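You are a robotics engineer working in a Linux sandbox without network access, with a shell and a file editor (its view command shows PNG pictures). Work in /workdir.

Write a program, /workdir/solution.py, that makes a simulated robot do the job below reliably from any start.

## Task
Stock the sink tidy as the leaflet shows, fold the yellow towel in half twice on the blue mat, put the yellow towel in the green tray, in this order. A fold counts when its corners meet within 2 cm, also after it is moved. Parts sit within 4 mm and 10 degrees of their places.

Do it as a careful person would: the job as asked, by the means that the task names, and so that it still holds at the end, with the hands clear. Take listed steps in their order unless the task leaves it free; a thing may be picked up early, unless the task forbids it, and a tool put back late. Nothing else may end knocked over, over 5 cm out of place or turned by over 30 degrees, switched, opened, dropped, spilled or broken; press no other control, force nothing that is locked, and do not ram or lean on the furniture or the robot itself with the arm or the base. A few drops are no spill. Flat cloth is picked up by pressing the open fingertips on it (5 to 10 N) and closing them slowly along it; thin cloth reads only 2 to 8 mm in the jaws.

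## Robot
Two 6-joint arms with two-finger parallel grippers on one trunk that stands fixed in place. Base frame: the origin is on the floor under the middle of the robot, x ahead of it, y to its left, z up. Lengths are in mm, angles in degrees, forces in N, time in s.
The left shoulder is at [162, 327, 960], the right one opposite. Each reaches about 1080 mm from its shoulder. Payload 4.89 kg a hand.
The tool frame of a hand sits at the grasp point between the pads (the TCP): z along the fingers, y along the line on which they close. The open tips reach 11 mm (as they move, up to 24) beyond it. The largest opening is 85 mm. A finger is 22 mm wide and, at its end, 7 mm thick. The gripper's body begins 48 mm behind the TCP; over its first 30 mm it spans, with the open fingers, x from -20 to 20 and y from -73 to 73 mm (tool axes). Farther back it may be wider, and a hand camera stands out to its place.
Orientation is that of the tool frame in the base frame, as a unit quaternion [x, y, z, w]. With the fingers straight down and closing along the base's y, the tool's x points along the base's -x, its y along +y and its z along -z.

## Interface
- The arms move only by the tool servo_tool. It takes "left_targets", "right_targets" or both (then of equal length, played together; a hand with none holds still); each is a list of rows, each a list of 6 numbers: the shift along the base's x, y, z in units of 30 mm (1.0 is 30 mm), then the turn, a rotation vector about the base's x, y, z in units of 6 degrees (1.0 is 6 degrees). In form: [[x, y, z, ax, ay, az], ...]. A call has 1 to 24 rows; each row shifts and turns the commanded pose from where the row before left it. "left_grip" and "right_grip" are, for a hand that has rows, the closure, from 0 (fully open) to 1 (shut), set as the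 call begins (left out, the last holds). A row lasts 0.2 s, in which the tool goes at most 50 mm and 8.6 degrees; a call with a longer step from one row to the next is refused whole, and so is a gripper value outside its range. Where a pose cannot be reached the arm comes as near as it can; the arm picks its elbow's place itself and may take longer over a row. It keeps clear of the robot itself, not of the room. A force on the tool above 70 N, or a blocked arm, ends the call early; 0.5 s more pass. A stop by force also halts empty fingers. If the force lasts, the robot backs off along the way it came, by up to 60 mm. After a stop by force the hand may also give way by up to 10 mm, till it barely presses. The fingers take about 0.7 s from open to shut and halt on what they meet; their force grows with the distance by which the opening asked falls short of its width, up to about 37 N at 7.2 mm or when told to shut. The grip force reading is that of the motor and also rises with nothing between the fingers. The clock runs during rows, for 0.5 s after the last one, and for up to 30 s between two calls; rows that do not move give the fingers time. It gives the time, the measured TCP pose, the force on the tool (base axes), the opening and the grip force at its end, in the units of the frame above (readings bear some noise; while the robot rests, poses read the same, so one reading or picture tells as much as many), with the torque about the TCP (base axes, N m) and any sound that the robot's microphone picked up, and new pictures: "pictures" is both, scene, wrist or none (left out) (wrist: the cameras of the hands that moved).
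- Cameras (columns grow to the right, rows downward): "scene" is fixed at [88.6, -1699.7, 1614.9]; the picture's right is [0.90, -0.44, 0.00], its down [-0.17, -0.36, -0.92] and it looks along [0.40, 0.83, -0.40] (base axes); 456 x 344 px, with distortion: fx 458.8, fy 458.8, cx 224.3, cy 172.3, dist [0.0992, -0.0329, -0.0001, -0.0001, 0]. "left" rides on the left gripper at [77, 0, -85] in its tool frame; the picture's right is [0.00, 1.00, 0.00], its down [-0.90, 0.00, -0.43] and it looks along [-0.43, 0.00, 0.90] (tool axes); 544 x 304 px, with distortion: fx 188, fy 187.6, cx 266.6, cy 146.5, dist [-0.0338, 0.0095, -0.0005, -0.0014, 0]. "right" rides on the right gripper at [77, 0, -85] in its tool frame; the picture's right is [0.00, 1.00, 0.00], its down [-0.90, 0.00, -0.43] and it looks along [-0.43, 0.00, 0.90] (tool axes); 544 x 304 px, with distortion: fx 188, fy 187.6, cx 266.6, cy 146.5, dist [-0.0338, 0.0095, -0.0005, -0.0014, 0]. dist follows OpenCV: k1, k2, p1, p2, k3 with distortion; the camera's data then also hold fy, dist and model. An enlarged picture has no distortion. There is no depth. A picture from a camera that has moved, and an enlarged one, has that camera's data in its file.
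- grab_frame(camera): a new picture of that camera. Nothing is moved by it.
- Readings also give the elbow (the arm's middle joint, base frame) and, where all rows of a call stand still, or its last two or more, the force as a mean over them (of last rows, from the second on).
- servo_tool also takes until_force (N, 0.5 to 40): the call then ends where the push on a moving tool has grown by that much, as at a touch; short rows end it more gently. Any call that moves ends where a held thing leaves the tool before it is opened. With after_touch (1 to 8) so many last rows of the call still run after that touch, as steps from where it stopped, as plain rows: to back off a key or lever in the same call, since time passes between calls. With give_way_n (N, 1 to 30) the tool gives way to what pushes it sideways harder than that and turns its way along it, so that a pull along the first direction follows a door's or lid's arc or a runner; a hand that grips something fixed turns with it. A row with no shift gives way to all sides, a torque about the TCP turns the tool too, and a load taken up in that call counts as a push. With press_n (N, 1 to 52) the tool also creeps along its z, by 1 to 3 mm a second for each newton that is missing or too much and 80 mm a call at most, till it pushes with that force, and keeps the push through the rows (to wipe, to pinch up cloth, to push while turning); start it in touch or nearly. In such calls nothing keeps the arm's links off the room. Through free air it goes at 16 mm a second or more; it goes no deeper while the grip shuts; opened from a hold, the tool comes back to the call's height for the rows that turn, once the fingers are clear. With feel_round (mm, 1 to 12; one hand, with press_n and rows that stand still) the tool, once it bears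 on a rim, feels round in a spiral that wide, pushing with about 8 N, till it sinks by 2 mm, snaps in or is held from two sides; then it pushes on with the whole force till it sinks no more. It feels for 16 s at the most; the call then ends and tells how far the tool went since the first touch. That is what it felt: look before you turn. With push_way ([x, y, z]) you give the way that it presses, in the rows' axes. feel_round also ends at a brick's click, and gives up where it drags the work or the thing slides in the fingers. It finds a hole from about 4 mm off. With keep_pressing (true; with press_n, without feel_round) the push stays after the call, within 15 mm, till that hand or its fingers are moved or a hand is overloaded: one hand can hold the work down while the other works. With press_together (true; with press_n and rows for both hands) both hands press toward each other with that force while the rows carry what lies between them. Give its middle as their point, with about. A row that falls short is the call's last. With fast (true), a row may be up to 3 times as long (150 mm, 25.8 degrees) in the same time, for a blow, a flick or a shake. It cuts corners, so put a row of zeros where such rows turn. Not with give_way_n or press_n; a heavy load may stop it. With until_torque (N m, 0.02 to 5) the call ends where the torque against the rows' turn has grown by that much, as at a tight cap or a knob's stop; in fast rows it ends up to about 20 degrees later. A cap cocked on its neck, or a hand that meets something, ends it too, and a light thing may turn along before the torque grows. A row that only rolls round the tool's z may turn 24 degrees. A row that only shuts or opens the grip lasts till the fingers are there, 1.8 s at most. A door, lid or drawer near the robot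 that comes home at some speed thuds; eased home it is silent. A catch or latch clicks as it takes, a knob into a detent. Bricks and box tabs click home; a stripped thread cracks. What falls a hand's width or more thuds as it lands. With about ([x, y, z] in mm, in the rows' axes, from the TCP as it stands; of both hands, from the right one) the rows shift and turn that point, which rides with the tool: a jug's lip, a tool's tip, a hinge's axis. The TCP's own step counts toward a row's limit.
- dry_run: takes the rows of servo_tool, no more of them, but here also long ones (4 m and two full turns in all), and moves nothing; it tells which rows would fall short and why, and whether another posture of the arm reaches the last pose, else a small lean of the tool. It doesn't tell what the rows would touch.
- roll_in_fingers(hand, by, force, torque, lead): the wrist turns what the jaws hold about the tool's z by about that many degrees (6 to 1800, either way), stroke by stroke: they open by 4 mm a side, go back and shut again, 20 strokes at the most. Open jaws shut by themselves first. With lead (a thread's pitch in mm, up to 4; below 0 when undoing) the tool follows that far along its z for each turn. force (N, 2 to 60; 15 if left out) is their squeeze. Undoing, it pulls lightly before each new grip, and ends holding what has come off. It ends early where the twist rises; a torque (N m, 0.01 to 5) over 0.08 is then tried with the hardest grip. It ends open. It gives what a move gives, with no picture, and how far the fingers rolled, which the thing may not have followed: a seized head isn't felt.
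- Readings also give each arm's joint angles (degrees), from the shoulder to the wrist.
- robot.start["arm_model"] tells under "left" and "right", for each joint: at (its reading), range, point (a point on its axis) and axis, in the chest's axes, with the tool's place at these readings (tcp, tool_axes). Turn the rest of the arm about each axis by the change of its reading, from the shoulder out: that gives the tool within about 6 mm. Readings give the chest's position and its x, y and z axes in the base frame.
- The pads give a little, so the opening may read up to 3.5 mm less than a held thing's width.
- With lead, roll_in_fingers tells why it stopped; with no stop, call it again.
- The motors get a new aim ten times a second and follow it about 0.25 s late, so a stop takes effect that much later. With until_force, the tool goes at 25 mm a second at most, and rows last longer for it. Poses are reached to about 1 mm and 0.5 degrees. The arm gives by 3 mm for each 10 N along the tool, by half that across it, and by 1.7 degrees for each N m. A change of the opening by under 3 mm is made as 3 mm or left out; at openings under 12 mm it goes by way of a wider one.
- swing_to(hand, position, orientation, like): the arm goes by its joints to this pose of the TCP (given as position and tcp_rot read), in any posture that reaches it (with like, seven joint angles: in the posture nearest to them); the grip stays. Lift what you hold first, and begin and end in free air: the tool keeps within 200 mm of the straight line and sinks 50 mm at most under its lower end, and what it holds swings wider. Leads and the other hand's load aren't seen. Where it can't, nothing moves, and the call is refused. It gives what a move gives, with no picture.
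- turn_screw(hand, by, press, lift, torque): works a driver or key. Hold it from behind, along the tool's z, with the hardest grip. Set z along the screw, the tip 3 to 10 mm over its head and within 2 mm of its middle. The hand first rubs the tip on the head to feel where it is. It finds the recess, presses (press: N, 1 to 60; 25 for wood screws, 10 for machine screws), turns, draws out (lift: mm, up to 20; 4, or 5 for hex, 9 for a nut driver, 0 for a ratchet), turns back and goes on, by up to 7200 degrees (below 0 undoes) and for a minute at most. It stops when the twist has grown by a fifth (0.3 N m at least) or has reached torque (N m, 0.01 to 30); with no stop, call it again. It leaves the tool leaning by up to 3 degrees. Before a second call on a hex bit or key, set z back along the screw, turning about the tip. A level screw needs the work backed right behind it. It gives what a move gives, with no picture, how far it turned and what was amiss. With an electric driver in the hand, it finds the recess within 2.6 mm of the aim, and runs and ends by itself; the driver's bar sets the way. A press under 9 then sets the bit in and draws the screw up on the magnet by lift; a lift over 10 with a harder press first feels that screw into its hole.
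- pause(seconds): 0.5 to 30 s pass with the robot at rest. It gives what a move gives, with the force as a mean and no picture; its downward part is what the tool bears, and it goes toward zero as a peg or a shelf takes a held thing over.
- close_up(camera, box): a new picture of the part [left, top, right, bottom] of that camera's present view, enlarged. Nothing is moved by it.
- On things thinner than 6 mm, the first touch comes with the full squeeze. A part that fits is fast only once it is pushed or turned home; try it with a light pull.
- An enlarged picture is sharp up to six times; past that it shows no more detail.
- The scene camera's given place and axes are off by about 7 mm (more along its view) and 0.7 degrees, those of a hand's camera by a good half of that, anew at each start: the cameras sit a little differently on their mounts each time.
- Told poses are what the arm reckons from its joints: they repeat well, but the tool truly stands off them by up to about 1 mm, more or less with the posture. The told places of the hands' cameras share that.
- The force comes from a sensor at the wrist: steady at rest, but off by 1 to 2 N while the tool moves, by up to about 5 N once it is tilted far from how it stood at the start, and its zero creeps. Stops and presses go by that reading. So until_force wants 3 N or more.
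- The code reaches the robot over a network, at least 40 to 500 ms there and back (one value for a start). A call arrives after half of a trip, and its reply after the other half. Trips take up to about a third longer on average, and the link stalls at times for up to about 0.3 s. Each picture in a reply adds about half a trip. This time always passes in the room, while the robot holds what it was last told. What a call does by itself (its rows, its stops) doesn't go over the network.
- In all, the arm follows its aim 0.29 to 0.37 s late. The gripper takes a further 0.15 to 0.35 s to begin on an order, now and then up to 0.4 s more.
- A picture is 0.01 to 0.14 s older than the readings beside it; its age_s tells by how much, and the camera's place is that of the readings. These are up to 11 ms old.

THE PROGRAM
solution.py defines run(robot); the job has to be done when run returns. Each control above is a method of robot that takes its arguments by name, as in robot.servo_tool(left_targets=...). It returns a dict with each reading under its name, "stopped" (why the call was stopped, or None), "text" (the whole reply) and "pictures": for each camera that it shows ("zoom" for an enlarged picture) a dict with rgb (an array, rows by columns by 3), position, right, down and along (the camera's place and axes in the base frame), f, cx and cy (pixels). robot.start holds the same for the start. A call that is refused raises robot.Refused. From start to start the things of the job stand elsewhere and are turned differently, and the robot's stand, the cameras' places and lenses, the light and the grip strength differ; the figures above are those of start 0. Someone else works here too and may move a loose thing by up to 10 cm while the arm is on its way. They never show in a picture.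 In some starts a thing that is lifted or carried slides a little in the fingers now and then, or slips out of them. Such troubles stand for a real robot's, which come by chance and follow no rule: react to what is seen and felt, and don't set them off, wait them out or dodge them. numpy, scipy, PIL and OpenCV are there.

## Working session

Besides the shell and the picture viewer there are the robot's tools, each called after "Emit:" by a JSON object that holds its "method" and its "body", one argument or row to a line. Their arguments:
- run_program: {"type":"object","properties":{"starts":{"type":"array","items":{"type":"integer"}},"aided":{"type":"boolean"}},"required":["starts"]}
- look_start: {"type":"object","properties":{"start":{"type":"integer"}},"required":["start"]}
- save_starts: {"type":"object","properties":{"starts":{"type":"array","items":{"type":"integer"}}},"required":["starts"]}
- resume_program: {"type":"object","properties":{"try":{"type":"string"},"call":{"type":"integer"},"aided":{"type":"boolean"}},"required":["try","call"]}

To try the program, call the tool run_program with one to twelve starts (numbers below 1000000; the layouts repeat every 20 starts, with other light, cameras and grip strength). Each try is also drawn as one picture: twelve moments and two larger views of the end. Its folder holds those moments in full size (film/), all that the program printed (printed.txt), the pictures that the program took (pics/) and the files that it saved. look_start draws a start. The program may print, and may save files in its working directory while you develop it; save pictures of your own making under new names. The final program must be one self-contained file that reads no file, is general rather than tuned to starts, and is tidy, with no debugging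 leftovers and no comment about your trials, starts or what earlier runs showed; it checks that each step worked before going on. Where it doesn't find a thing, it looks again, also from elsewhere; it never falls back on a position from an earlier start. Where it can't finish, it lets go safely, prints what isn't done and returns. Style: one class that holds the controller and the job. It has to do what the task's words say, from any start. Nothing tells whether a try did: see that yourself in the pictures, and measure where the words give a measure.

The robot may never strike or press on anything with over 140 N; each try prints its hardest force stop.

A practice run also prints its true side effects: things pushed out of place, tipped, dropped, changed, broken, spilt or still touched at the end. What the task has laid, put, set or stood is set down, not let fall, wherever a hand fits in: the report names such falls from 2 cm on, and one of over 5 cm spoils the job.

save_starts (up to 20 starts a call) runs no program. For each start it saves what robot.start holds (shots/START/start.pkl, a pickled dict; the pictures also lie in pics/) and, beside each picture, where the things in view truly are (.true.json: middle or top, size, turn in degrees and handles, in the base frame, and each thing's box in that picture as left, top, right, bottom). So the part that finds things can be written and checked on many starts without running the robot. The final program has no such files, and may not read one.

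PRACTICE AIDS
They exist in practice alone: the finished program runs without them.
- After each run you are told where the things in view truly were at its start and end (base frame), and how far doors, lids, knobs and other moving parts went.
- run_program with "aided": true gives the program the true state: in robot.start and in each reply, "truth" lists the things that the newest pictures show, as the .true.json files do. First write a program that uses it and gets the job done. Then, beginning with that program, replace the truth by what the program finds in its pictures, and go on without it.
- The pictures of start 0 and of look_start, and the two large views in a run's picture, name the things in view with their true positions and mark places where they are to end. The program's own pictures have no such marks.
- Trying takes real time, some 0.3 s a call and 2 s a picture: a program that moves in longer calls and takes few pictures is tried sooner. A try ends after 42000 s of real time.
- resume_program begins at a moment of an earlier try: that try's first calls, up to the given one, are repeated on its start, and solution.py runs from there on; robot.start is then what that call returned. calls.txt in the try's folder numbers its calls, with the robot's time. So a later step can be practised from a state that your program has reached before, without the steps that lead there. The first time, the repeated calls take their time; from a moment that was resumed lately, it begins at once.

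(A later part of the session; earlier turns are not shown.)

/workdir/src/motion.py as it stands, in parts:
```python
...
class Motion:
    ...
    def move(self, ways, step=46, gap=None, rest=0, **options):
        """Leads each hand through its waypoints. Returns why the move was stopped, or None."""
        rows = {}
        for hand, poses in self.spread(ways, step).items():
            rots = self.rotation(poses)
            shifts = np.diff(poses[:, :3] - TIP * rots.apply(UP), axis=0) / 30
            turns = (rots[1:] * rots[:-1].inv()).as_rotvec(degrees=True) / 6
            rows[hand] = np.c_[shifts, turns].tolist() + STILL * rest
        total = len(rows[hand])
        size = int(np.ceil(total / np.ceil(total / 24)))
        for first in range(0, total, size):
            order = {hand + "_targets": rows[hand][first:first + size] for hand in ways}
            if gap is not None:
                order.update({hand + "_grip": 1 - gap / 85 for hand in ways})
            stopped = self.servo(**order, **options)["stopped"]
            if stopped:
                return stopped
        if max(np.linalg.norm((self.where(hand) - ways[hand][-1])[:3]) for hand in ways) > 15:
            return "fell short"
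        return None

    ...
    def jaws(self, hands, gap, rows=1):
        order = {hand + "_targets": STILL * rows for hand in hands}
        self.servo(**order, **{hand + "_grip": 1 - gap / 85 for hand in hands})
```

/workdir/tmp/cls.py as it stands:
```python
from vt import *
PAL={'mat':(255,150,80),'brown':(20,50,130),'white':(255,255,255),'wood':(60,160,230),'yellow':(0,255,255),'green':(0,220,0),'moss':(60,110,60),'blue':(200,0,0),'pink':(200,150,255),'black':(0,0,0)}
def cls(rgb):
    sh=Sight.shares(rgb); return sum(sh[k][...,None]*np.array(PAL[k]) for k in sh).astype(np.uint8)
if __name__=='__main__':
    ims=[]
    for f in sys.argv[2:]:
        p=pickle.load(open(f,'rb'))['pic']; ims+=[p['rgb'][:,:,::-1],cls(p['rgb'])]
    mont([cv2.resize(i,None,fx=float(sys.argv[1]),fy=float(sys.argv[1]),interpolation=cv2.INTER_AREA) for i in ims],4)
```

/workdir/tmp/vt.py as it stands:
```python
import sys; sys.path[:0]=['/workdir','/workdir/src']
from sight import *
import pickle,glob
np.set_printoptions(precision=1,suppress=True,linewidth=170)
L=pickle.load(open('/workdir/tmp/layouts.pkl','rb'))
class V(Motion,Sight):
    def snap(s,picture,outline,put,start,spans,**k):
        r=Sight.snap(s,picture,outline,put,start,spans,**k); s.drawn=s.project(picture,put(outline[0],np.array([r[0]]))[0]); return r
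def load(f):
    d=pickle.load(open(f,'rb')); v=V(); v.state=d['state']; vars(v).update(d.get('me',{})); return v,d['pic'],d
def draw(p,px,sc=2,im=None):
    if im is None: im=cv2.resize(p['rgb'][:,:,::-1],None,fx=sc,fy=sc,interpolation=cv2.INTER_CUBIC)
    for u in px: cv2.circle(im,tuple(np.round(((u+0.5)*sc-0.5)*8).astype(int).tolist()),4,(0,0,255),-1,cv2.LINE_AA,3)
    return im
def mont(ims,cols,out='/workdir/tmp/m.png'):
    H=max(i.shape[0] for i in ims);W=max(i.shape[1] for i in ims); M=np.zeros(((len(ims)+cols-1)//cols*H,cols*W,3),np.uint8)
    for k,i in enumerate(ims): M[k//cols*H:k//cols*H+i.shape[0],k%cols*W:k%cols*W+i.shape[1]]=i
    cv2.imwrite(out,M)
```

Emit:
{"method": "run_program", "body": {
  "starts": [120,121,122,123,126,130,134,135],
  "aided": true
}}

```text
start 120: the program ran to its end; ended at 16 s after 12 calls; force stops 0; side effects: none; picture: runs/024_start120/film.png
truly, at the start (base frame, mm): white sink tidy middle [868.0, 110.0, 762.0], turned -85.0 degrees; small dish soap bottle middle [986.0, 213.0, 808.0], turned -85.0 degrees; wooden palm brush middle [908.0, 206.0, 775.0], turned 95.0 degrees; black sink stopper middle [835.0, 200.0, 760.0], turned 95.0 degrees; blue scouring block middle [773.0, 194.0, 765.0], turned -85.0 degrees; pink soap bar middle [718.0, 189.0, 764.0], turned -85.0 degrees; yellow towel middle [837.0, -178.0, 760.0], its own corners [[784.0, -105.0, 743.0], [948.0, -95.0, 742.0], [913.0, -183.0, 767.0], [741.0, -262.0, 741.0]], 25% lying open
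truly, at the end (base frame, mm): white sink tidy middle [868.0, 110.0, 762.0], turned -85.0 degrees; small dish soap bottle middle [986.0, 213.0, 808.0], turned -85.0 degrees; wooden palm brush middle [908.0, 206.0, 775.0], turned 95.0 degrees; black sink stopper middle [835.0, 200.0, 760.0], turned 95.0 degrees; blue scouring block middle [773.0, 194.0, 765.0], turned -85.0 degrees; pink soap bar middle [718.0, 189.0, 764.0], turned -85.0 degrees; yellow towel middle [837.0, -178.0, 760.0], its own corners [[784.0, -105.0, 743.0], [948.0, -95.0, 742.0], [913.0, -183.0, 767.0], [741.0, -262.0, 741.0]], 25% lying open; linen tray top [834.0, -457.0, 744.0], turned -68.0 degrees
 in f
    r=getattr(s.r,k)(**a); s.job.calls+=1
           ~~~~~~~~~~~~^^
Refused: -0.003529411764705781 is not a number from 0 to 1

start 121: the program ran to its end; ended at 112 s after 82 calls; force stops 0; side effects: kit bottle is still touched; picture: runs/024_start121/film.png
truly, at the start (base frame, mm): white sink tidy middle [856.0, 110.0, 762.0], turned -91.0 degrees; small dish soap bottle middle [985.0, 199.0, 808.0], turned -91.0 degrees; wooden palm brush middle [907.0, 201.0, 775.0], turned 89.0 degrees; black sink stopper middle [833.0, 202.0, 760.0], turned 89.0 degrees; blue scouring block middle [771.0, 203.0, 765.0], turned -91.0 degrees; pink soap bar middle [716.0, 204.0, 764.0], turned -91.0 degrees; yellow towel middle [837.0, -178.0, 760.0], its own corners [[784.0, -105.0, 743.0], [948.0, -95.0, 742.0], [913.0, -183.0, 767.0], [741.0, -262.0, 741.0]], 25% lying open; linen tray top [805.0, -458.0, 744.0], turned -75.0 degrees
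truly, at the end (base frame, mm): white sink tidy middle [856.0, 110.0, 762.0], turned -91.0 degrees; small dish soap bottle middle [837.0, 110.0, 829.0], turned -84.0 degrees; wooden palm brush middle [907.0, 201.0, 775.0], turned 89.0 degrees; black sink stopper middle [833.0, 202.0, 760.0], turned 89.0 degrees; blue scouring block middle [771.0, 203.0, 765.0], turned -91.0 degrees; pink soap bar middle [716.0, 204.0, 764.0], turned -91.0 degrees; yellow towel middle [837.0, -178.0, 760.0], its own corners [[784.0, -105.0, 743.0], [948.0, -95.0, 742.0], [913.0, -183.0, 767.0], [741.0, -262.0, 741.0]], 25% lying open; blue mat top [860.0, -165.0, 740.0], turned -90.0 degrees; linen tray top [805.0, -458.0, 744.0], turned -75.0 degrees; small brown tray middle [856.0, 160.0, 746.0], turned -91.0 degrees; sink tidy leaflet middle [1144.0, 77.0, 873.0], turned -91.0 degrees; brown pizza box left lid wing middle [958.0, 98.0, 471.0], turned to 0.0 degrees (shut 90.0, open 0.0); brown pizza box lid middle [1070.0, 96.0, 471.0], turned to 0.0 degrees (shut 90.0, open 0.0); brown pizza box lid flap middle [1070.0, 212.0, 471.0], turned to 0.0 degrees (shut 90.0, open 0.0)
truly, parts that move: brown pizza box lid flap turns from 90 (shut) to 0 (open) degrees: 0 at the start, 0 to 0 on the way, 0 at the end; brown pizza box left lid wing turns from 90 (shut) to 0 (open) degrees: 0 at the start, 0 to 0 on the way, 0 at the end; brown pizza box lid turns from 90 (shut) to 0 (open) degrees: 0 at the start, 0 to 0 on the way, 0 at the end; brown pizza box right lid wing turns from 90 (shut) to 0 (open) degrees: 0 at the start, 0 to 0 on the way, 0 at the end
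the bottle could not be sighted
a move ended early: stopped in row 14 (left hand): the force on the tool changed by as much as was asked; the commanded pose now lies on the row's line, as far along as the tool got
a move ended early: stopped in row 14 (left hand): the force on the tool changed by as much as was asked; the commanded pose now lies on the row's line, as far along as the tool got
Traceback (most recent call last):
  File "solution.py", line 6, in run
    try: j.survey(); j.stock_tidy()
                     ~~~~~~~~~~~~^^
  File "/workdir/src/tidy.py", line 159, in stock_tidy
    raise Trouble(f"the {name} is not in the tidy")
motion.Trouble: the bottle is not in the tidy

start 122: the program ran to its end; ended at 12 s after 12 calls; force stops 0; side effects: none; picture: runs/024_start122/film.png
truly, at the start (base frame, mm): white sink tidy middle [844.0, 131.0, 762.0], turned -101.0 degrees; small dish soap bottle middle [986.0, 198.0, 808.0], turned -101.0 degrees; wooden palm brush middle [910.0, 212.0, 775.0], turned 79.0 degrees; black sink stopper middle [837.0, 226.0, 760.0], turned 79.0 degrees; blue scouring block middle [776.0, 238.0, 765.0], turned -101.0 degrees; pink soap bar middle [722.0, 248.0, 764.0], turned -101.0 degrees; yellow towel middle [837.0, -177.0, 760.0], its own corners [[784.0, -105.0, 743.0], [948.0, -94.0, 742.0], [913.0, -183.0, 767.0], [742.0, -261.0, 741.0]], 25% lying open; linen tray top [798.0, -419.0, 744.0], turned -96.0 degrees; small brown tray middle [853.0, 180.0, 746.0], turned -101.0 degrees; green tray middle [798.0, -419.0, 754.0], turned -96.0 degrees
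truly, at the end (base frame, mm): white sink tidy middle [844.0, 131.0, 762.0], turned -101.0 degrees; small dish soap bottle middle [986.0, 198.0, 808.0], turned -101.0 degrees; wooden palm brush middle [910.0, 212.0, 775.0], turned 79.0 degrees; black sink stopper middle [837.0, 226.0, 760.0], turned 79.0 degrees; blue scouring block middle [776.0, 238.0, 765.0], turned -101.0 degrees; pink soap bar middle [722.0, 248.0, 764.0], turned -101.0 degrees; yellow towel middle [837.0, -177.0, 760.0], its own corners [[784.0, -105.0, 743.0], [948.0, -94.0, 742.0], [913.0, -183.0, 767.0], [742.0, -261.0, 741.0]], 25% lying open; linen tray top [798.0, -419.0, 744.0], turned -96.0 degrees; green tray middle [798.0, -419.0, 754.0], turned -96.0 degrees
in f
    r=getattr(s.r,k)(**a); s.job.calls+=1
           ~~~~~~~~~~~~^^
Refused: -0.0011764705882353343 is not a number from 0 to 1

start 123: the program ran to its end; ended at 10 s after 12 calls; force stops 0; side effects: none; picture: runs/024_start123/film.png
truly, at the start (base frame, mm): white sink tidy middle [442.0, -69.0, 762.0], turned 0.0 degrees; small dish soap bottle middle [350.0, 58.0, 808.0], turned 0.0 degrees; wooden palm brush middle [350.0, -20.0, 775.0], turned 180.0 degrees; black sink stopper middle [350.0, -94.0, 760.0], turned 180.0 degrees; blue scouring block middle [350.0, -156.0, 765.0], turned 0.0 degrees; pink soap bar middle [350.0, -211.0, 764.0], turned 0.0 degrees; yellow towel middle [728.0, -13.0, 760.0], its own corners [[655.0, -66.0, 743.0], [645.0, 98.0, 742.0], [733.0, 63.0, 767.0], [812.0, -109.0, 741.0]], 25% lying open; blue mat top [715.0, 10.0, 740.0], turned 0.0 degrees; linen tray top [1021.0, 18.0, 744.0], turned 26.0 degrees; sink tidy leaflet middle [452.0, 335.0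, 873.0], turned 8.0 degrees; small brown tray middle [392.0, -70.0, 746.0], turned 0.0 degrees
truly, at the end (base frame, mm): white sink tidy middle [442.0, -69.0, 762.0], turned 0.0 degrees; small dish soap bottle middle [350.0, 58.0, 808.0], turned 0.0 degrees; wooden palm brush middle [350.0, -20.0, 775.0], turned 180.0 degrees; black sink stopper middle [350.0, -94.0, 760.0], turned 180.0 degrees; blue scouring block middle [350.0, -156.0, 765.0], turned 0.0 degrees; pink soap bar middle [350.0, -211.0, 764.0], turned 0.0 degrees; yellow towel middle [728.0, -13.0, 760.0], its own corners [[655.0, -66.0, 743.0], [645.0, 98.0, 742.0], [733.0, 63.0, 767.0], [812.0, -109.0, 741.0]], 25% lying open; blue mat top [715.0, 10.0, 740.0], turned 0.0 degrees; linen tray top [1021.0, 18.0, 744.0], turned 26.0 degrees; sink tidy leaflet middle [452.0, 335.0, 873.0], turned 8.0 degrees
in f
    r=getattr(s.r,k)(**a); s.job.calls+=1
           ~~~~~~~~~~~~^^
Refused: -0.0023529411764706687 is not a number from 0 to 1

start 126: the program ran to its end; ended at 9 s after 12 calls; force stops 0; side effects: none; picture: runs/024_start126/film.png
truly, at the start (base frame, mm): white sink tidy middle [424.0, 12.0, 762.0], turned 9.0 degrees; small dish soap bottle middle [313.0, 123.0, 808.0], turned 9.0 degrees; wooden palm brush middle [325.0, 46.0, 775.0], turned -171.0 degrees; black sink stopper middle [337.0, -27.0, 760.0], turned -171.0 degrees; blue scouring block middle [347.0, -88.0, 765.0], turned 9.0 degrees; pink soap bar middle [355.0, -142.0, 764.0], turned 9.0 degrees; yellow towel middle [728.0, -13.0, 760.0], its own corners [[655.0, -66.0, 743.0], [645.0, 98.0, 742.0], [733.0, 63.0, 767.0], [812.0, -109.0, 741.0]], 25% lying open; blue mat top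 [715.0, 10.0, 740.0], turned 0.0 degrees; linen tray top [966.0, -46.0, 744.0], turned -3.0 degrees; sink tidy leaflet middle [457.0, 329.0, 873.0], turned -5.0 degrees; pizza box leaflet middle [920.0, 368.0, 873.0], turned 0.0 degrees
truly, at the end (base frame, mm): white sink tidy middle [424.0, 12.0, 762.0], turned 9.0 degrees; small dish soap bottle middle [313.0, 123.0, 808.0], turned 9.0 degrees; wooden palm brush middle [325.0, 46.0, 775.0], turned -171.0 degrees; black sink stopper middle [337.0, -27.0, 760.0], turned -171.0 degrees; blue scouring block middle [347.0, -88.0, 765.0], turned 9.0 degrees; pink soap bar middle [355.0, -142.0, 764.0], turned 9.0 degrees; yellow towel middle [728.0, -13.0, 760.0], its own corners [[655.0, -66.0, 743.0], [645.0, 98.0, 742.0], [733.0, 63.0, 767.0], [812.0, -109.0, 741.0]], 25% lying open; blue mat top [715.0, 10.0, 740.0], turned 0.0 degrees; linen tray top [966.0, -46.0, 744.0], turned -3.0 degrees; sink tidy leaflet middle [457.0, 329.0, 873.0], turned -5.0 degrees
 in f
    r=getattr(s.r,k)(**a); s.job.calls+=1
           ~~~~~~~~~~~~^^
Refused: -0.003529411764705781 is not a number from 0 to 1

start 130: the program ran to its end; ended at 11 s after 12 calls; force stops 0; side effects: none; picture: runs/024_start130/film.png
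truly, at the start (base frame, mm): white sink tidy middle [835.0, 69.0, 762.0], turned -86.0 degrees; small dish soap bottle middle [956.0, 170.0, 808.0], turned -86.0 degrees; wooden palm brush middle [878.0, 164.0, 775.0], turned 94.0 degrees; black sink stopper middle [804.0, 160.0, 760.0], turned 94.0 degrees; blue scouring block middle [742.0, 155.0, 765.0], turned -86.0 degrees; pink soap bar middle [687.0, 152.0, 764.0], turned -86.0 degrees; yellow towel middle [837.0, -227.0, 760.0], its own corners [[784.0, -155.0, 743.0], [948.0, -144.0, 742.0], [913.0, -233.0, 767.0], [742.0, -311.0, 741.0]], 25% lying open; blue mat top [860.0, -215.0, 740.0], turned -90.0 degrees; linen tray top [768.0, -581.0, 744.0], turned -95.0 degrees; green tray middle [768.0, -581.0, 754.0], turned -95.0 degrees
truly, at the end (base frame, mm): white sink tidy middle [835.0, 69.0, 762.0], turned -86.0 degrees; small dish soap bottle middle [956.0, 170.0, 808.0], turned -86.0 degrees; wooden palm brush middle [878.0, 164.0, 775.0], turned 94.0 degrees; black sink stopper middle [804.0, 160.0, 760.0], turned 94.0 degrees; blue scouring block middle [742.0, 155.0, 765.0], turned -86.0 degrees; pink soap bar middle [687.0, 152.0, 764.0], turned -86.0 degrees; yellow towel middle [837.0, -227.0, 760.0], its own corners [[784.0, -155.0, 743.0], [948.0, -144.0, 742.0], [913.0, -233.0, 767.0], [742.0, -311.0, 741.0]], 25% lying open; linen tray top [768.0, -581.0, 744.0], turned -95.0 degrees
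in f
    r=getattr(s.r,k)(**a); s.job.calls+=1
           ~~~~~~~~~~~~^^
Refused: -0.0023529411764706687 is not a number from 0 to 1

start 134: the program ran to its end; ended at 15 s after 12 calls; force stops 0; side effects: none; picture: runs/024_start134/film.png
truly, at the start (base frame, mm): white sink tidy middle [871.0, 230.0, 762.0], turned -77.0 degrees; small dish soap bottle middle [974.0, 349.0, 808.0], turned -77.0 degrees; wooden palm brush middle [898.0, 331.0, 775.0], turned 103.0 degrees; black sink stopper middle [826.0, 314.0, 760.0], turned 103.0 degrees; blue scouring block middle [765.0, 299.0, 765.0], turned -77.0 degrees; pink soap bar middle [712.0, 287.0, 764.0], turned -77.0 degrees; yellow towel middle [837.0, -78.0, 760.0], its own corners [[784.0, -5.0, 743.0], [948.0, 5.0, 742.0], [913.0, -83.0, 767.0], [741.0, -162.0, 741.0]], 25% lying open; linen tray top [859.0, -405.0, 744.0], turned -85.0 degrees; small brown tray middle [859.0, 278.0, 746.0], turned -77.0 degrees
truly, at the end (base frame, mm): white sink tidy middle [871.0, 230.0, 762.0], turned -77.0 degrees; small dish soap bottle middle [974.0, 349.0, 808.0], turned -77.0 degrees; wooden palm brush middle [898.0, 331.0, 775.0], turned 103.0 degrees; black sink stopper middle [826.0, 314.0, 760.0], turned 103.0 degrees; blue scouring block middle [765.0, 299.0, 765.0], turned -77.0 degrees; pink soap bar middle [712.0, 287.0, 764.0], turned -77.0 degrees; yellow towel middle [837.0, -78.0, 760.0], its own corners [[784.0, -5.0, 743.0], [948.0, 5.0, 742.0], [913.0, -83.0, 767.0], [741.0, -162.0, 741.0]], 25% lying open; blue mat top [860.0, -65.0, 740.0], turned -90.0 degrees; linen tray top [859.0, -405.0, 744.0], turned -85.0 degrees
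in f
    r=getattr(s.r,k)(**a); s.job.calls+=1
           ~~~~~~~~~~~~^^
Refused: -0.0011764705882353343 is not a number from 0 to 1

start 135: the program ran to its end; ended at 13 s after 12 calls; force stops 0; side effects: none; picture: runs/024_start135/film.png
truly, at the start (base frame, mm): white sink tidy middle [804.0, 208.0, 762.0], turned -97.0 degrees; small dish soap bottle middle [941.0, 284.0, 808.0], turned -97.0 degrees; wooden palm brush middle [864.0, 294.0, 775.0], turned 83.0 degrees; black sink stopper middle [790.0, 303.0, 760.0], turned 83.0 degrees; blue scouring block middle [729.0, 310.0, 765.0], turned -97.0 degrees; pink soap bar middle [674.0, 317.0, 764.0], turned -97.0 degrees; yellow towel middle [837.0, -77.0, 760.0], its own corners [[784.0, -5.0, 743.0], [948.0, 5.0, 742.0], [917.0, -87.0, 762.0], [742.0, -161.0, 741.0]], 25% lying open; linen tray top [882.0, -304.0, 744.0], turned -114.0 degrees; small brown tray middle [809.0, 258.0, 746.0], turned -97.0 degrees; green tray middle [882.0, -304.0, 754.0], turned -114.0 degrees
truly, at the end (base frame, mm): white sink tidy middle [804.0, 208.0, 762.0], turned -97.0 degrees; small dish soap bottle middle [941.0, 284.0, 808.0], turned -97.0 degrees; wooden palm brush middle [864.0, 294.0, 775.0], turned 83.0 degrees; black sink stopper middle [790.0, 303.0, 760.0], turned 83.0 degrees; blue scouring block middle [729.0, 310.0, 765.0], turned -97.0 degrees; pink soap bar middle [674.0, 317.0, 764.0], turned -97.0 degrees; yellow towel middle [837.0, -77.0, 760.0], its own corners [[784.0, -5.0, 743.0], [948.0, 5.0, 742.0], [917.0, -87.0, 762.0], [742.0, -161.0, 741.0]], 25% lying open; blue mat top [860.0, -65.0, 740.0], turned -90.0 degrees; linen tray top [882.0, -304.0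, 744.0], turned -114.0 degrees; small brown tray middle [809.0, 258.0, 746.0], turned -97.0 degrees
in f
    r=getattr(s.r,k)(**a); s.job.calls+=1
           ~~~~~~~~~~~~^^
Refused: -0.0011764705882353343 is not a number from 0 to 1
```

```bash
cd /workdir; sed -i 's/order.update({hand + "_grip": 1 - gap \/ 85 for hand in ways})/order.update({hand + "_grip": max(0.0, 1 - gap \/ 85) for hand in ways})/; s/\*\*{hand + "_grip": 1 - gap \/ 85 for hand in hands}/**{hand + "_grip": max(0.0, 1 - gap \/ 85) for hand in hands}/' src/motion.py; grep -v "^ pic" runs/024_start121/log.txt | cut -c1-210 | head -42; ls runs/024_start121/*.pkl | xargs -n1 basename | tr '\n' ' '
```

```text
  mv survey 1.4 {'l': [510, 233, 1120, 0, 0, 0], 'r': [523, -203, 1120, 0, 0, 0]} [('l', [329, 254]), ('r', [340, 237])] ap 292 err [np.float64(0.1), np.float64(0.6)] gap [85.0, 85.0] 
  mv survey 2.9 {'l': [530, 200, 1130, 0, -10, 0], 'r': [530, -300, 1130, 0, -10, 0]} [('l', [435, 184]), ('r', [434, 206])] ap 322 err [np.float64(0.2), np.float64(0.5)] gap [85.0, 85.0] 
  mv survey 6.7 {'l': [660, 200, 1130, 0, 18, 0], 'r': [660, -300, 1130, 0, 18, 0]} [('l', [441, 183]), ('r', [441, 206])] ap 385 err [np.float64(0.8), np.float64(0.7)] gap [85.0, 85.0] 
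survey back [ 1.    -0.012] origin [621, -169] {'green tray': ([819, -468], 15, [297, 230]), 'brown tray': ([862, 158], 180, [332, 188])} {'left': [[-0.6, 1.0, -1.1, -0.2], [-12.0, -5.1, 12.0, -0.6]], 'right': 
  mv travel 11.0 {'r': [430, -470, 1090, 0, 0, 0]} [('r', [370, 243])] ap 356 err [np.float64(0.3)] gap [85.0, 85.0] 
  mv travel 14.4 {'l': [902, 158, 975, 0, 8, -2]} [('l', [203, 30])] ap 386 err [np.float64(0.6)] gap [85.0, 85.0] 
   tidy [24.9, -2.1, -0.5] score 0.79
   part bottle [0.3, -0.9, -0.5] score 0.55
   part brush [0.1, -1.7, -0.5] score 0.98
   part stopper [-0.1, -0.6, -0.5] score 0.81
   part block [-0.4, -0.3, -0.8] score 0.36
   part soap None score 0.09
  mv travel 18.3 {'l': [972, 158, 975, 0, 19, -6]} [('l', [104, 29])] ap 437 err [np.float64(1.1)] gap [85.0, 85.0] 
   tidy [154.2, -5.0, -2.5] score 0.41
   part bottle [0.0, -0.3, -2.5] score 0.44
   part brush [0.2, -1.1, -2.5] score 0.99
   part stopper [135.1, -116.9, -2.5] score 0.36
   part block [330.1, 41.4, 81.1] score 0.22
   part soap [388.3, -67.3, 79.1] score 0.26
  mv travel 22.1 {'l': [988, 198, 888, -4, 18, -1]} [('l', [26, 13])] ap 441 err [np.float64(0.6)] gap [62.4, 85.0] 
   part bottle [0.2, 0.3, -2.5] score 0.59
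   tidy [163.5, -16.5, -8.8] score 0.4
   tidy [162.9, -15.5, -7.6] score 0.45
  mv travel 24.5 {'l': [988, 199, 888, -9, 18, -3]} [('l', [25, 35])] ap 446 err [np.float64(0.5)] gap [62.4, 85.0] 
   part bottle [0.1, 0.2, -7.6] score 0.59
   tidy [163.4, -17.5, -8.5] score 0.38
  mv take 25.9 {'l': [988, 199, 880, -9, 18, -3]} [('l', [86, 34])] ap 447 err [np.float64(0.8)] gap [62.4, 85.0] 
  mv take 29.6 {'l': [988, 199, 808, -9, 18, -3]} [('l', [42, 37])] ap 447 err [np.float64(0.4)] gap [62.4, 85.0] 
TOOK bottle (-180, 18) 42.1 17.4
  mv put 33.5 {'l': [914, 107, 881, -10, 18, -3]} [('l', [42, 37])] ap 425 err [np.float64(0.8)] gap [42.1, 85.0] 
   tidy [140.5, -1.5, -0.6] score 0.29
   tidy [91.2, -1.3, -0.4] score 0.6
  mv put 36.1 {'l': [841, 110, 857, -1, 18, 0]} [('l', [73, 79])] ap 416 err [np.float64(0.5)] gap [42.1, 85.0] 
   tidy [89.6, -1.1, -0.2] score 0.29
  mv put 37.4 {'l': [841, 110, 850, -1, 18, 0]} [('l', [75, 151])] ap 415 err [np.float64(0.7)] gap [42.1, 85.0] 
   ! 40.0 stopped in row 10 (left hand): the force on the tool changed by as much as was asked; the commanded pose now lies on the row's line, as far along as the tool got ["left joints allow a turn about the t
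  mv put 40.0 {'l': [841, 110, 811, -1, 18, 0]} [('l', [36, 152])] ap 416 err [np.float64(18.0)] gap [42.1, 85.0] stopped in row 10 (left hand): the force
  mv put 43.1 {'l': [841, 110, 911, -2, 18, 0]} [('l', [54, 137])] ap 414 err [np.float64(0.6)] gap [54.2, 85.0] 
   part bottle [11.4, -2.9, -7.2] score 0.52
SEATED bottle False [-129.6, -0.3] [765.0, 893.0] 0 t 43.1
  mv travel 45.2 {'l': [902, 158, 975, 0, 8, -2]} [('l', [122, 36])] ap 412 err [np.float64(0.5)] gap [85.0, 85.0] 
   tidy [-0.5, -1.6, -0.4] score 0.67
001_calibratel.pkl 002_surveyl.pkl 003_calibrater.pkl 004_surveyr.pkl 005_calibratel.pkl 006_surveyl.pkl 007_calibrater.pkl 008_surveyr.pkl 009_calibratel.pkl 010_overviewl.pkl 011_overviewl.pkl 012_takel.pkl 013_see_tidyl.pkl 014_takel.pkl 015_putl.pkl 016_see_tidyl.pkl 017_putl.pkl 018_seatedl.pkl 019_overviewl.pkl 020_overviewl.pkl 021_overviewl.pkl 022_takel.pkl 023_takel.pkl 024_takel.pkl 025_see_tidyl.pkl 026_takel.pkl 027_see_tidyl.pkl 028_overviewl.pkl 029_overviewl.pkl 030_overviewl.pkl 031_takel.pkl 032_takel.pkl 033_takel.pkl 034_overviewl.pkl 035_overviewl.pkl 036_overviewl.pkl 037_takel.pkl 038_takel.pkl 039_takel.pkl 
```

```bash
cd /workdir/tmp; python cls.py 0.8 ../runs/024_start121/{005,010,011,012,014,015,019,020}*.pkl
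```

```text
(no output)
```

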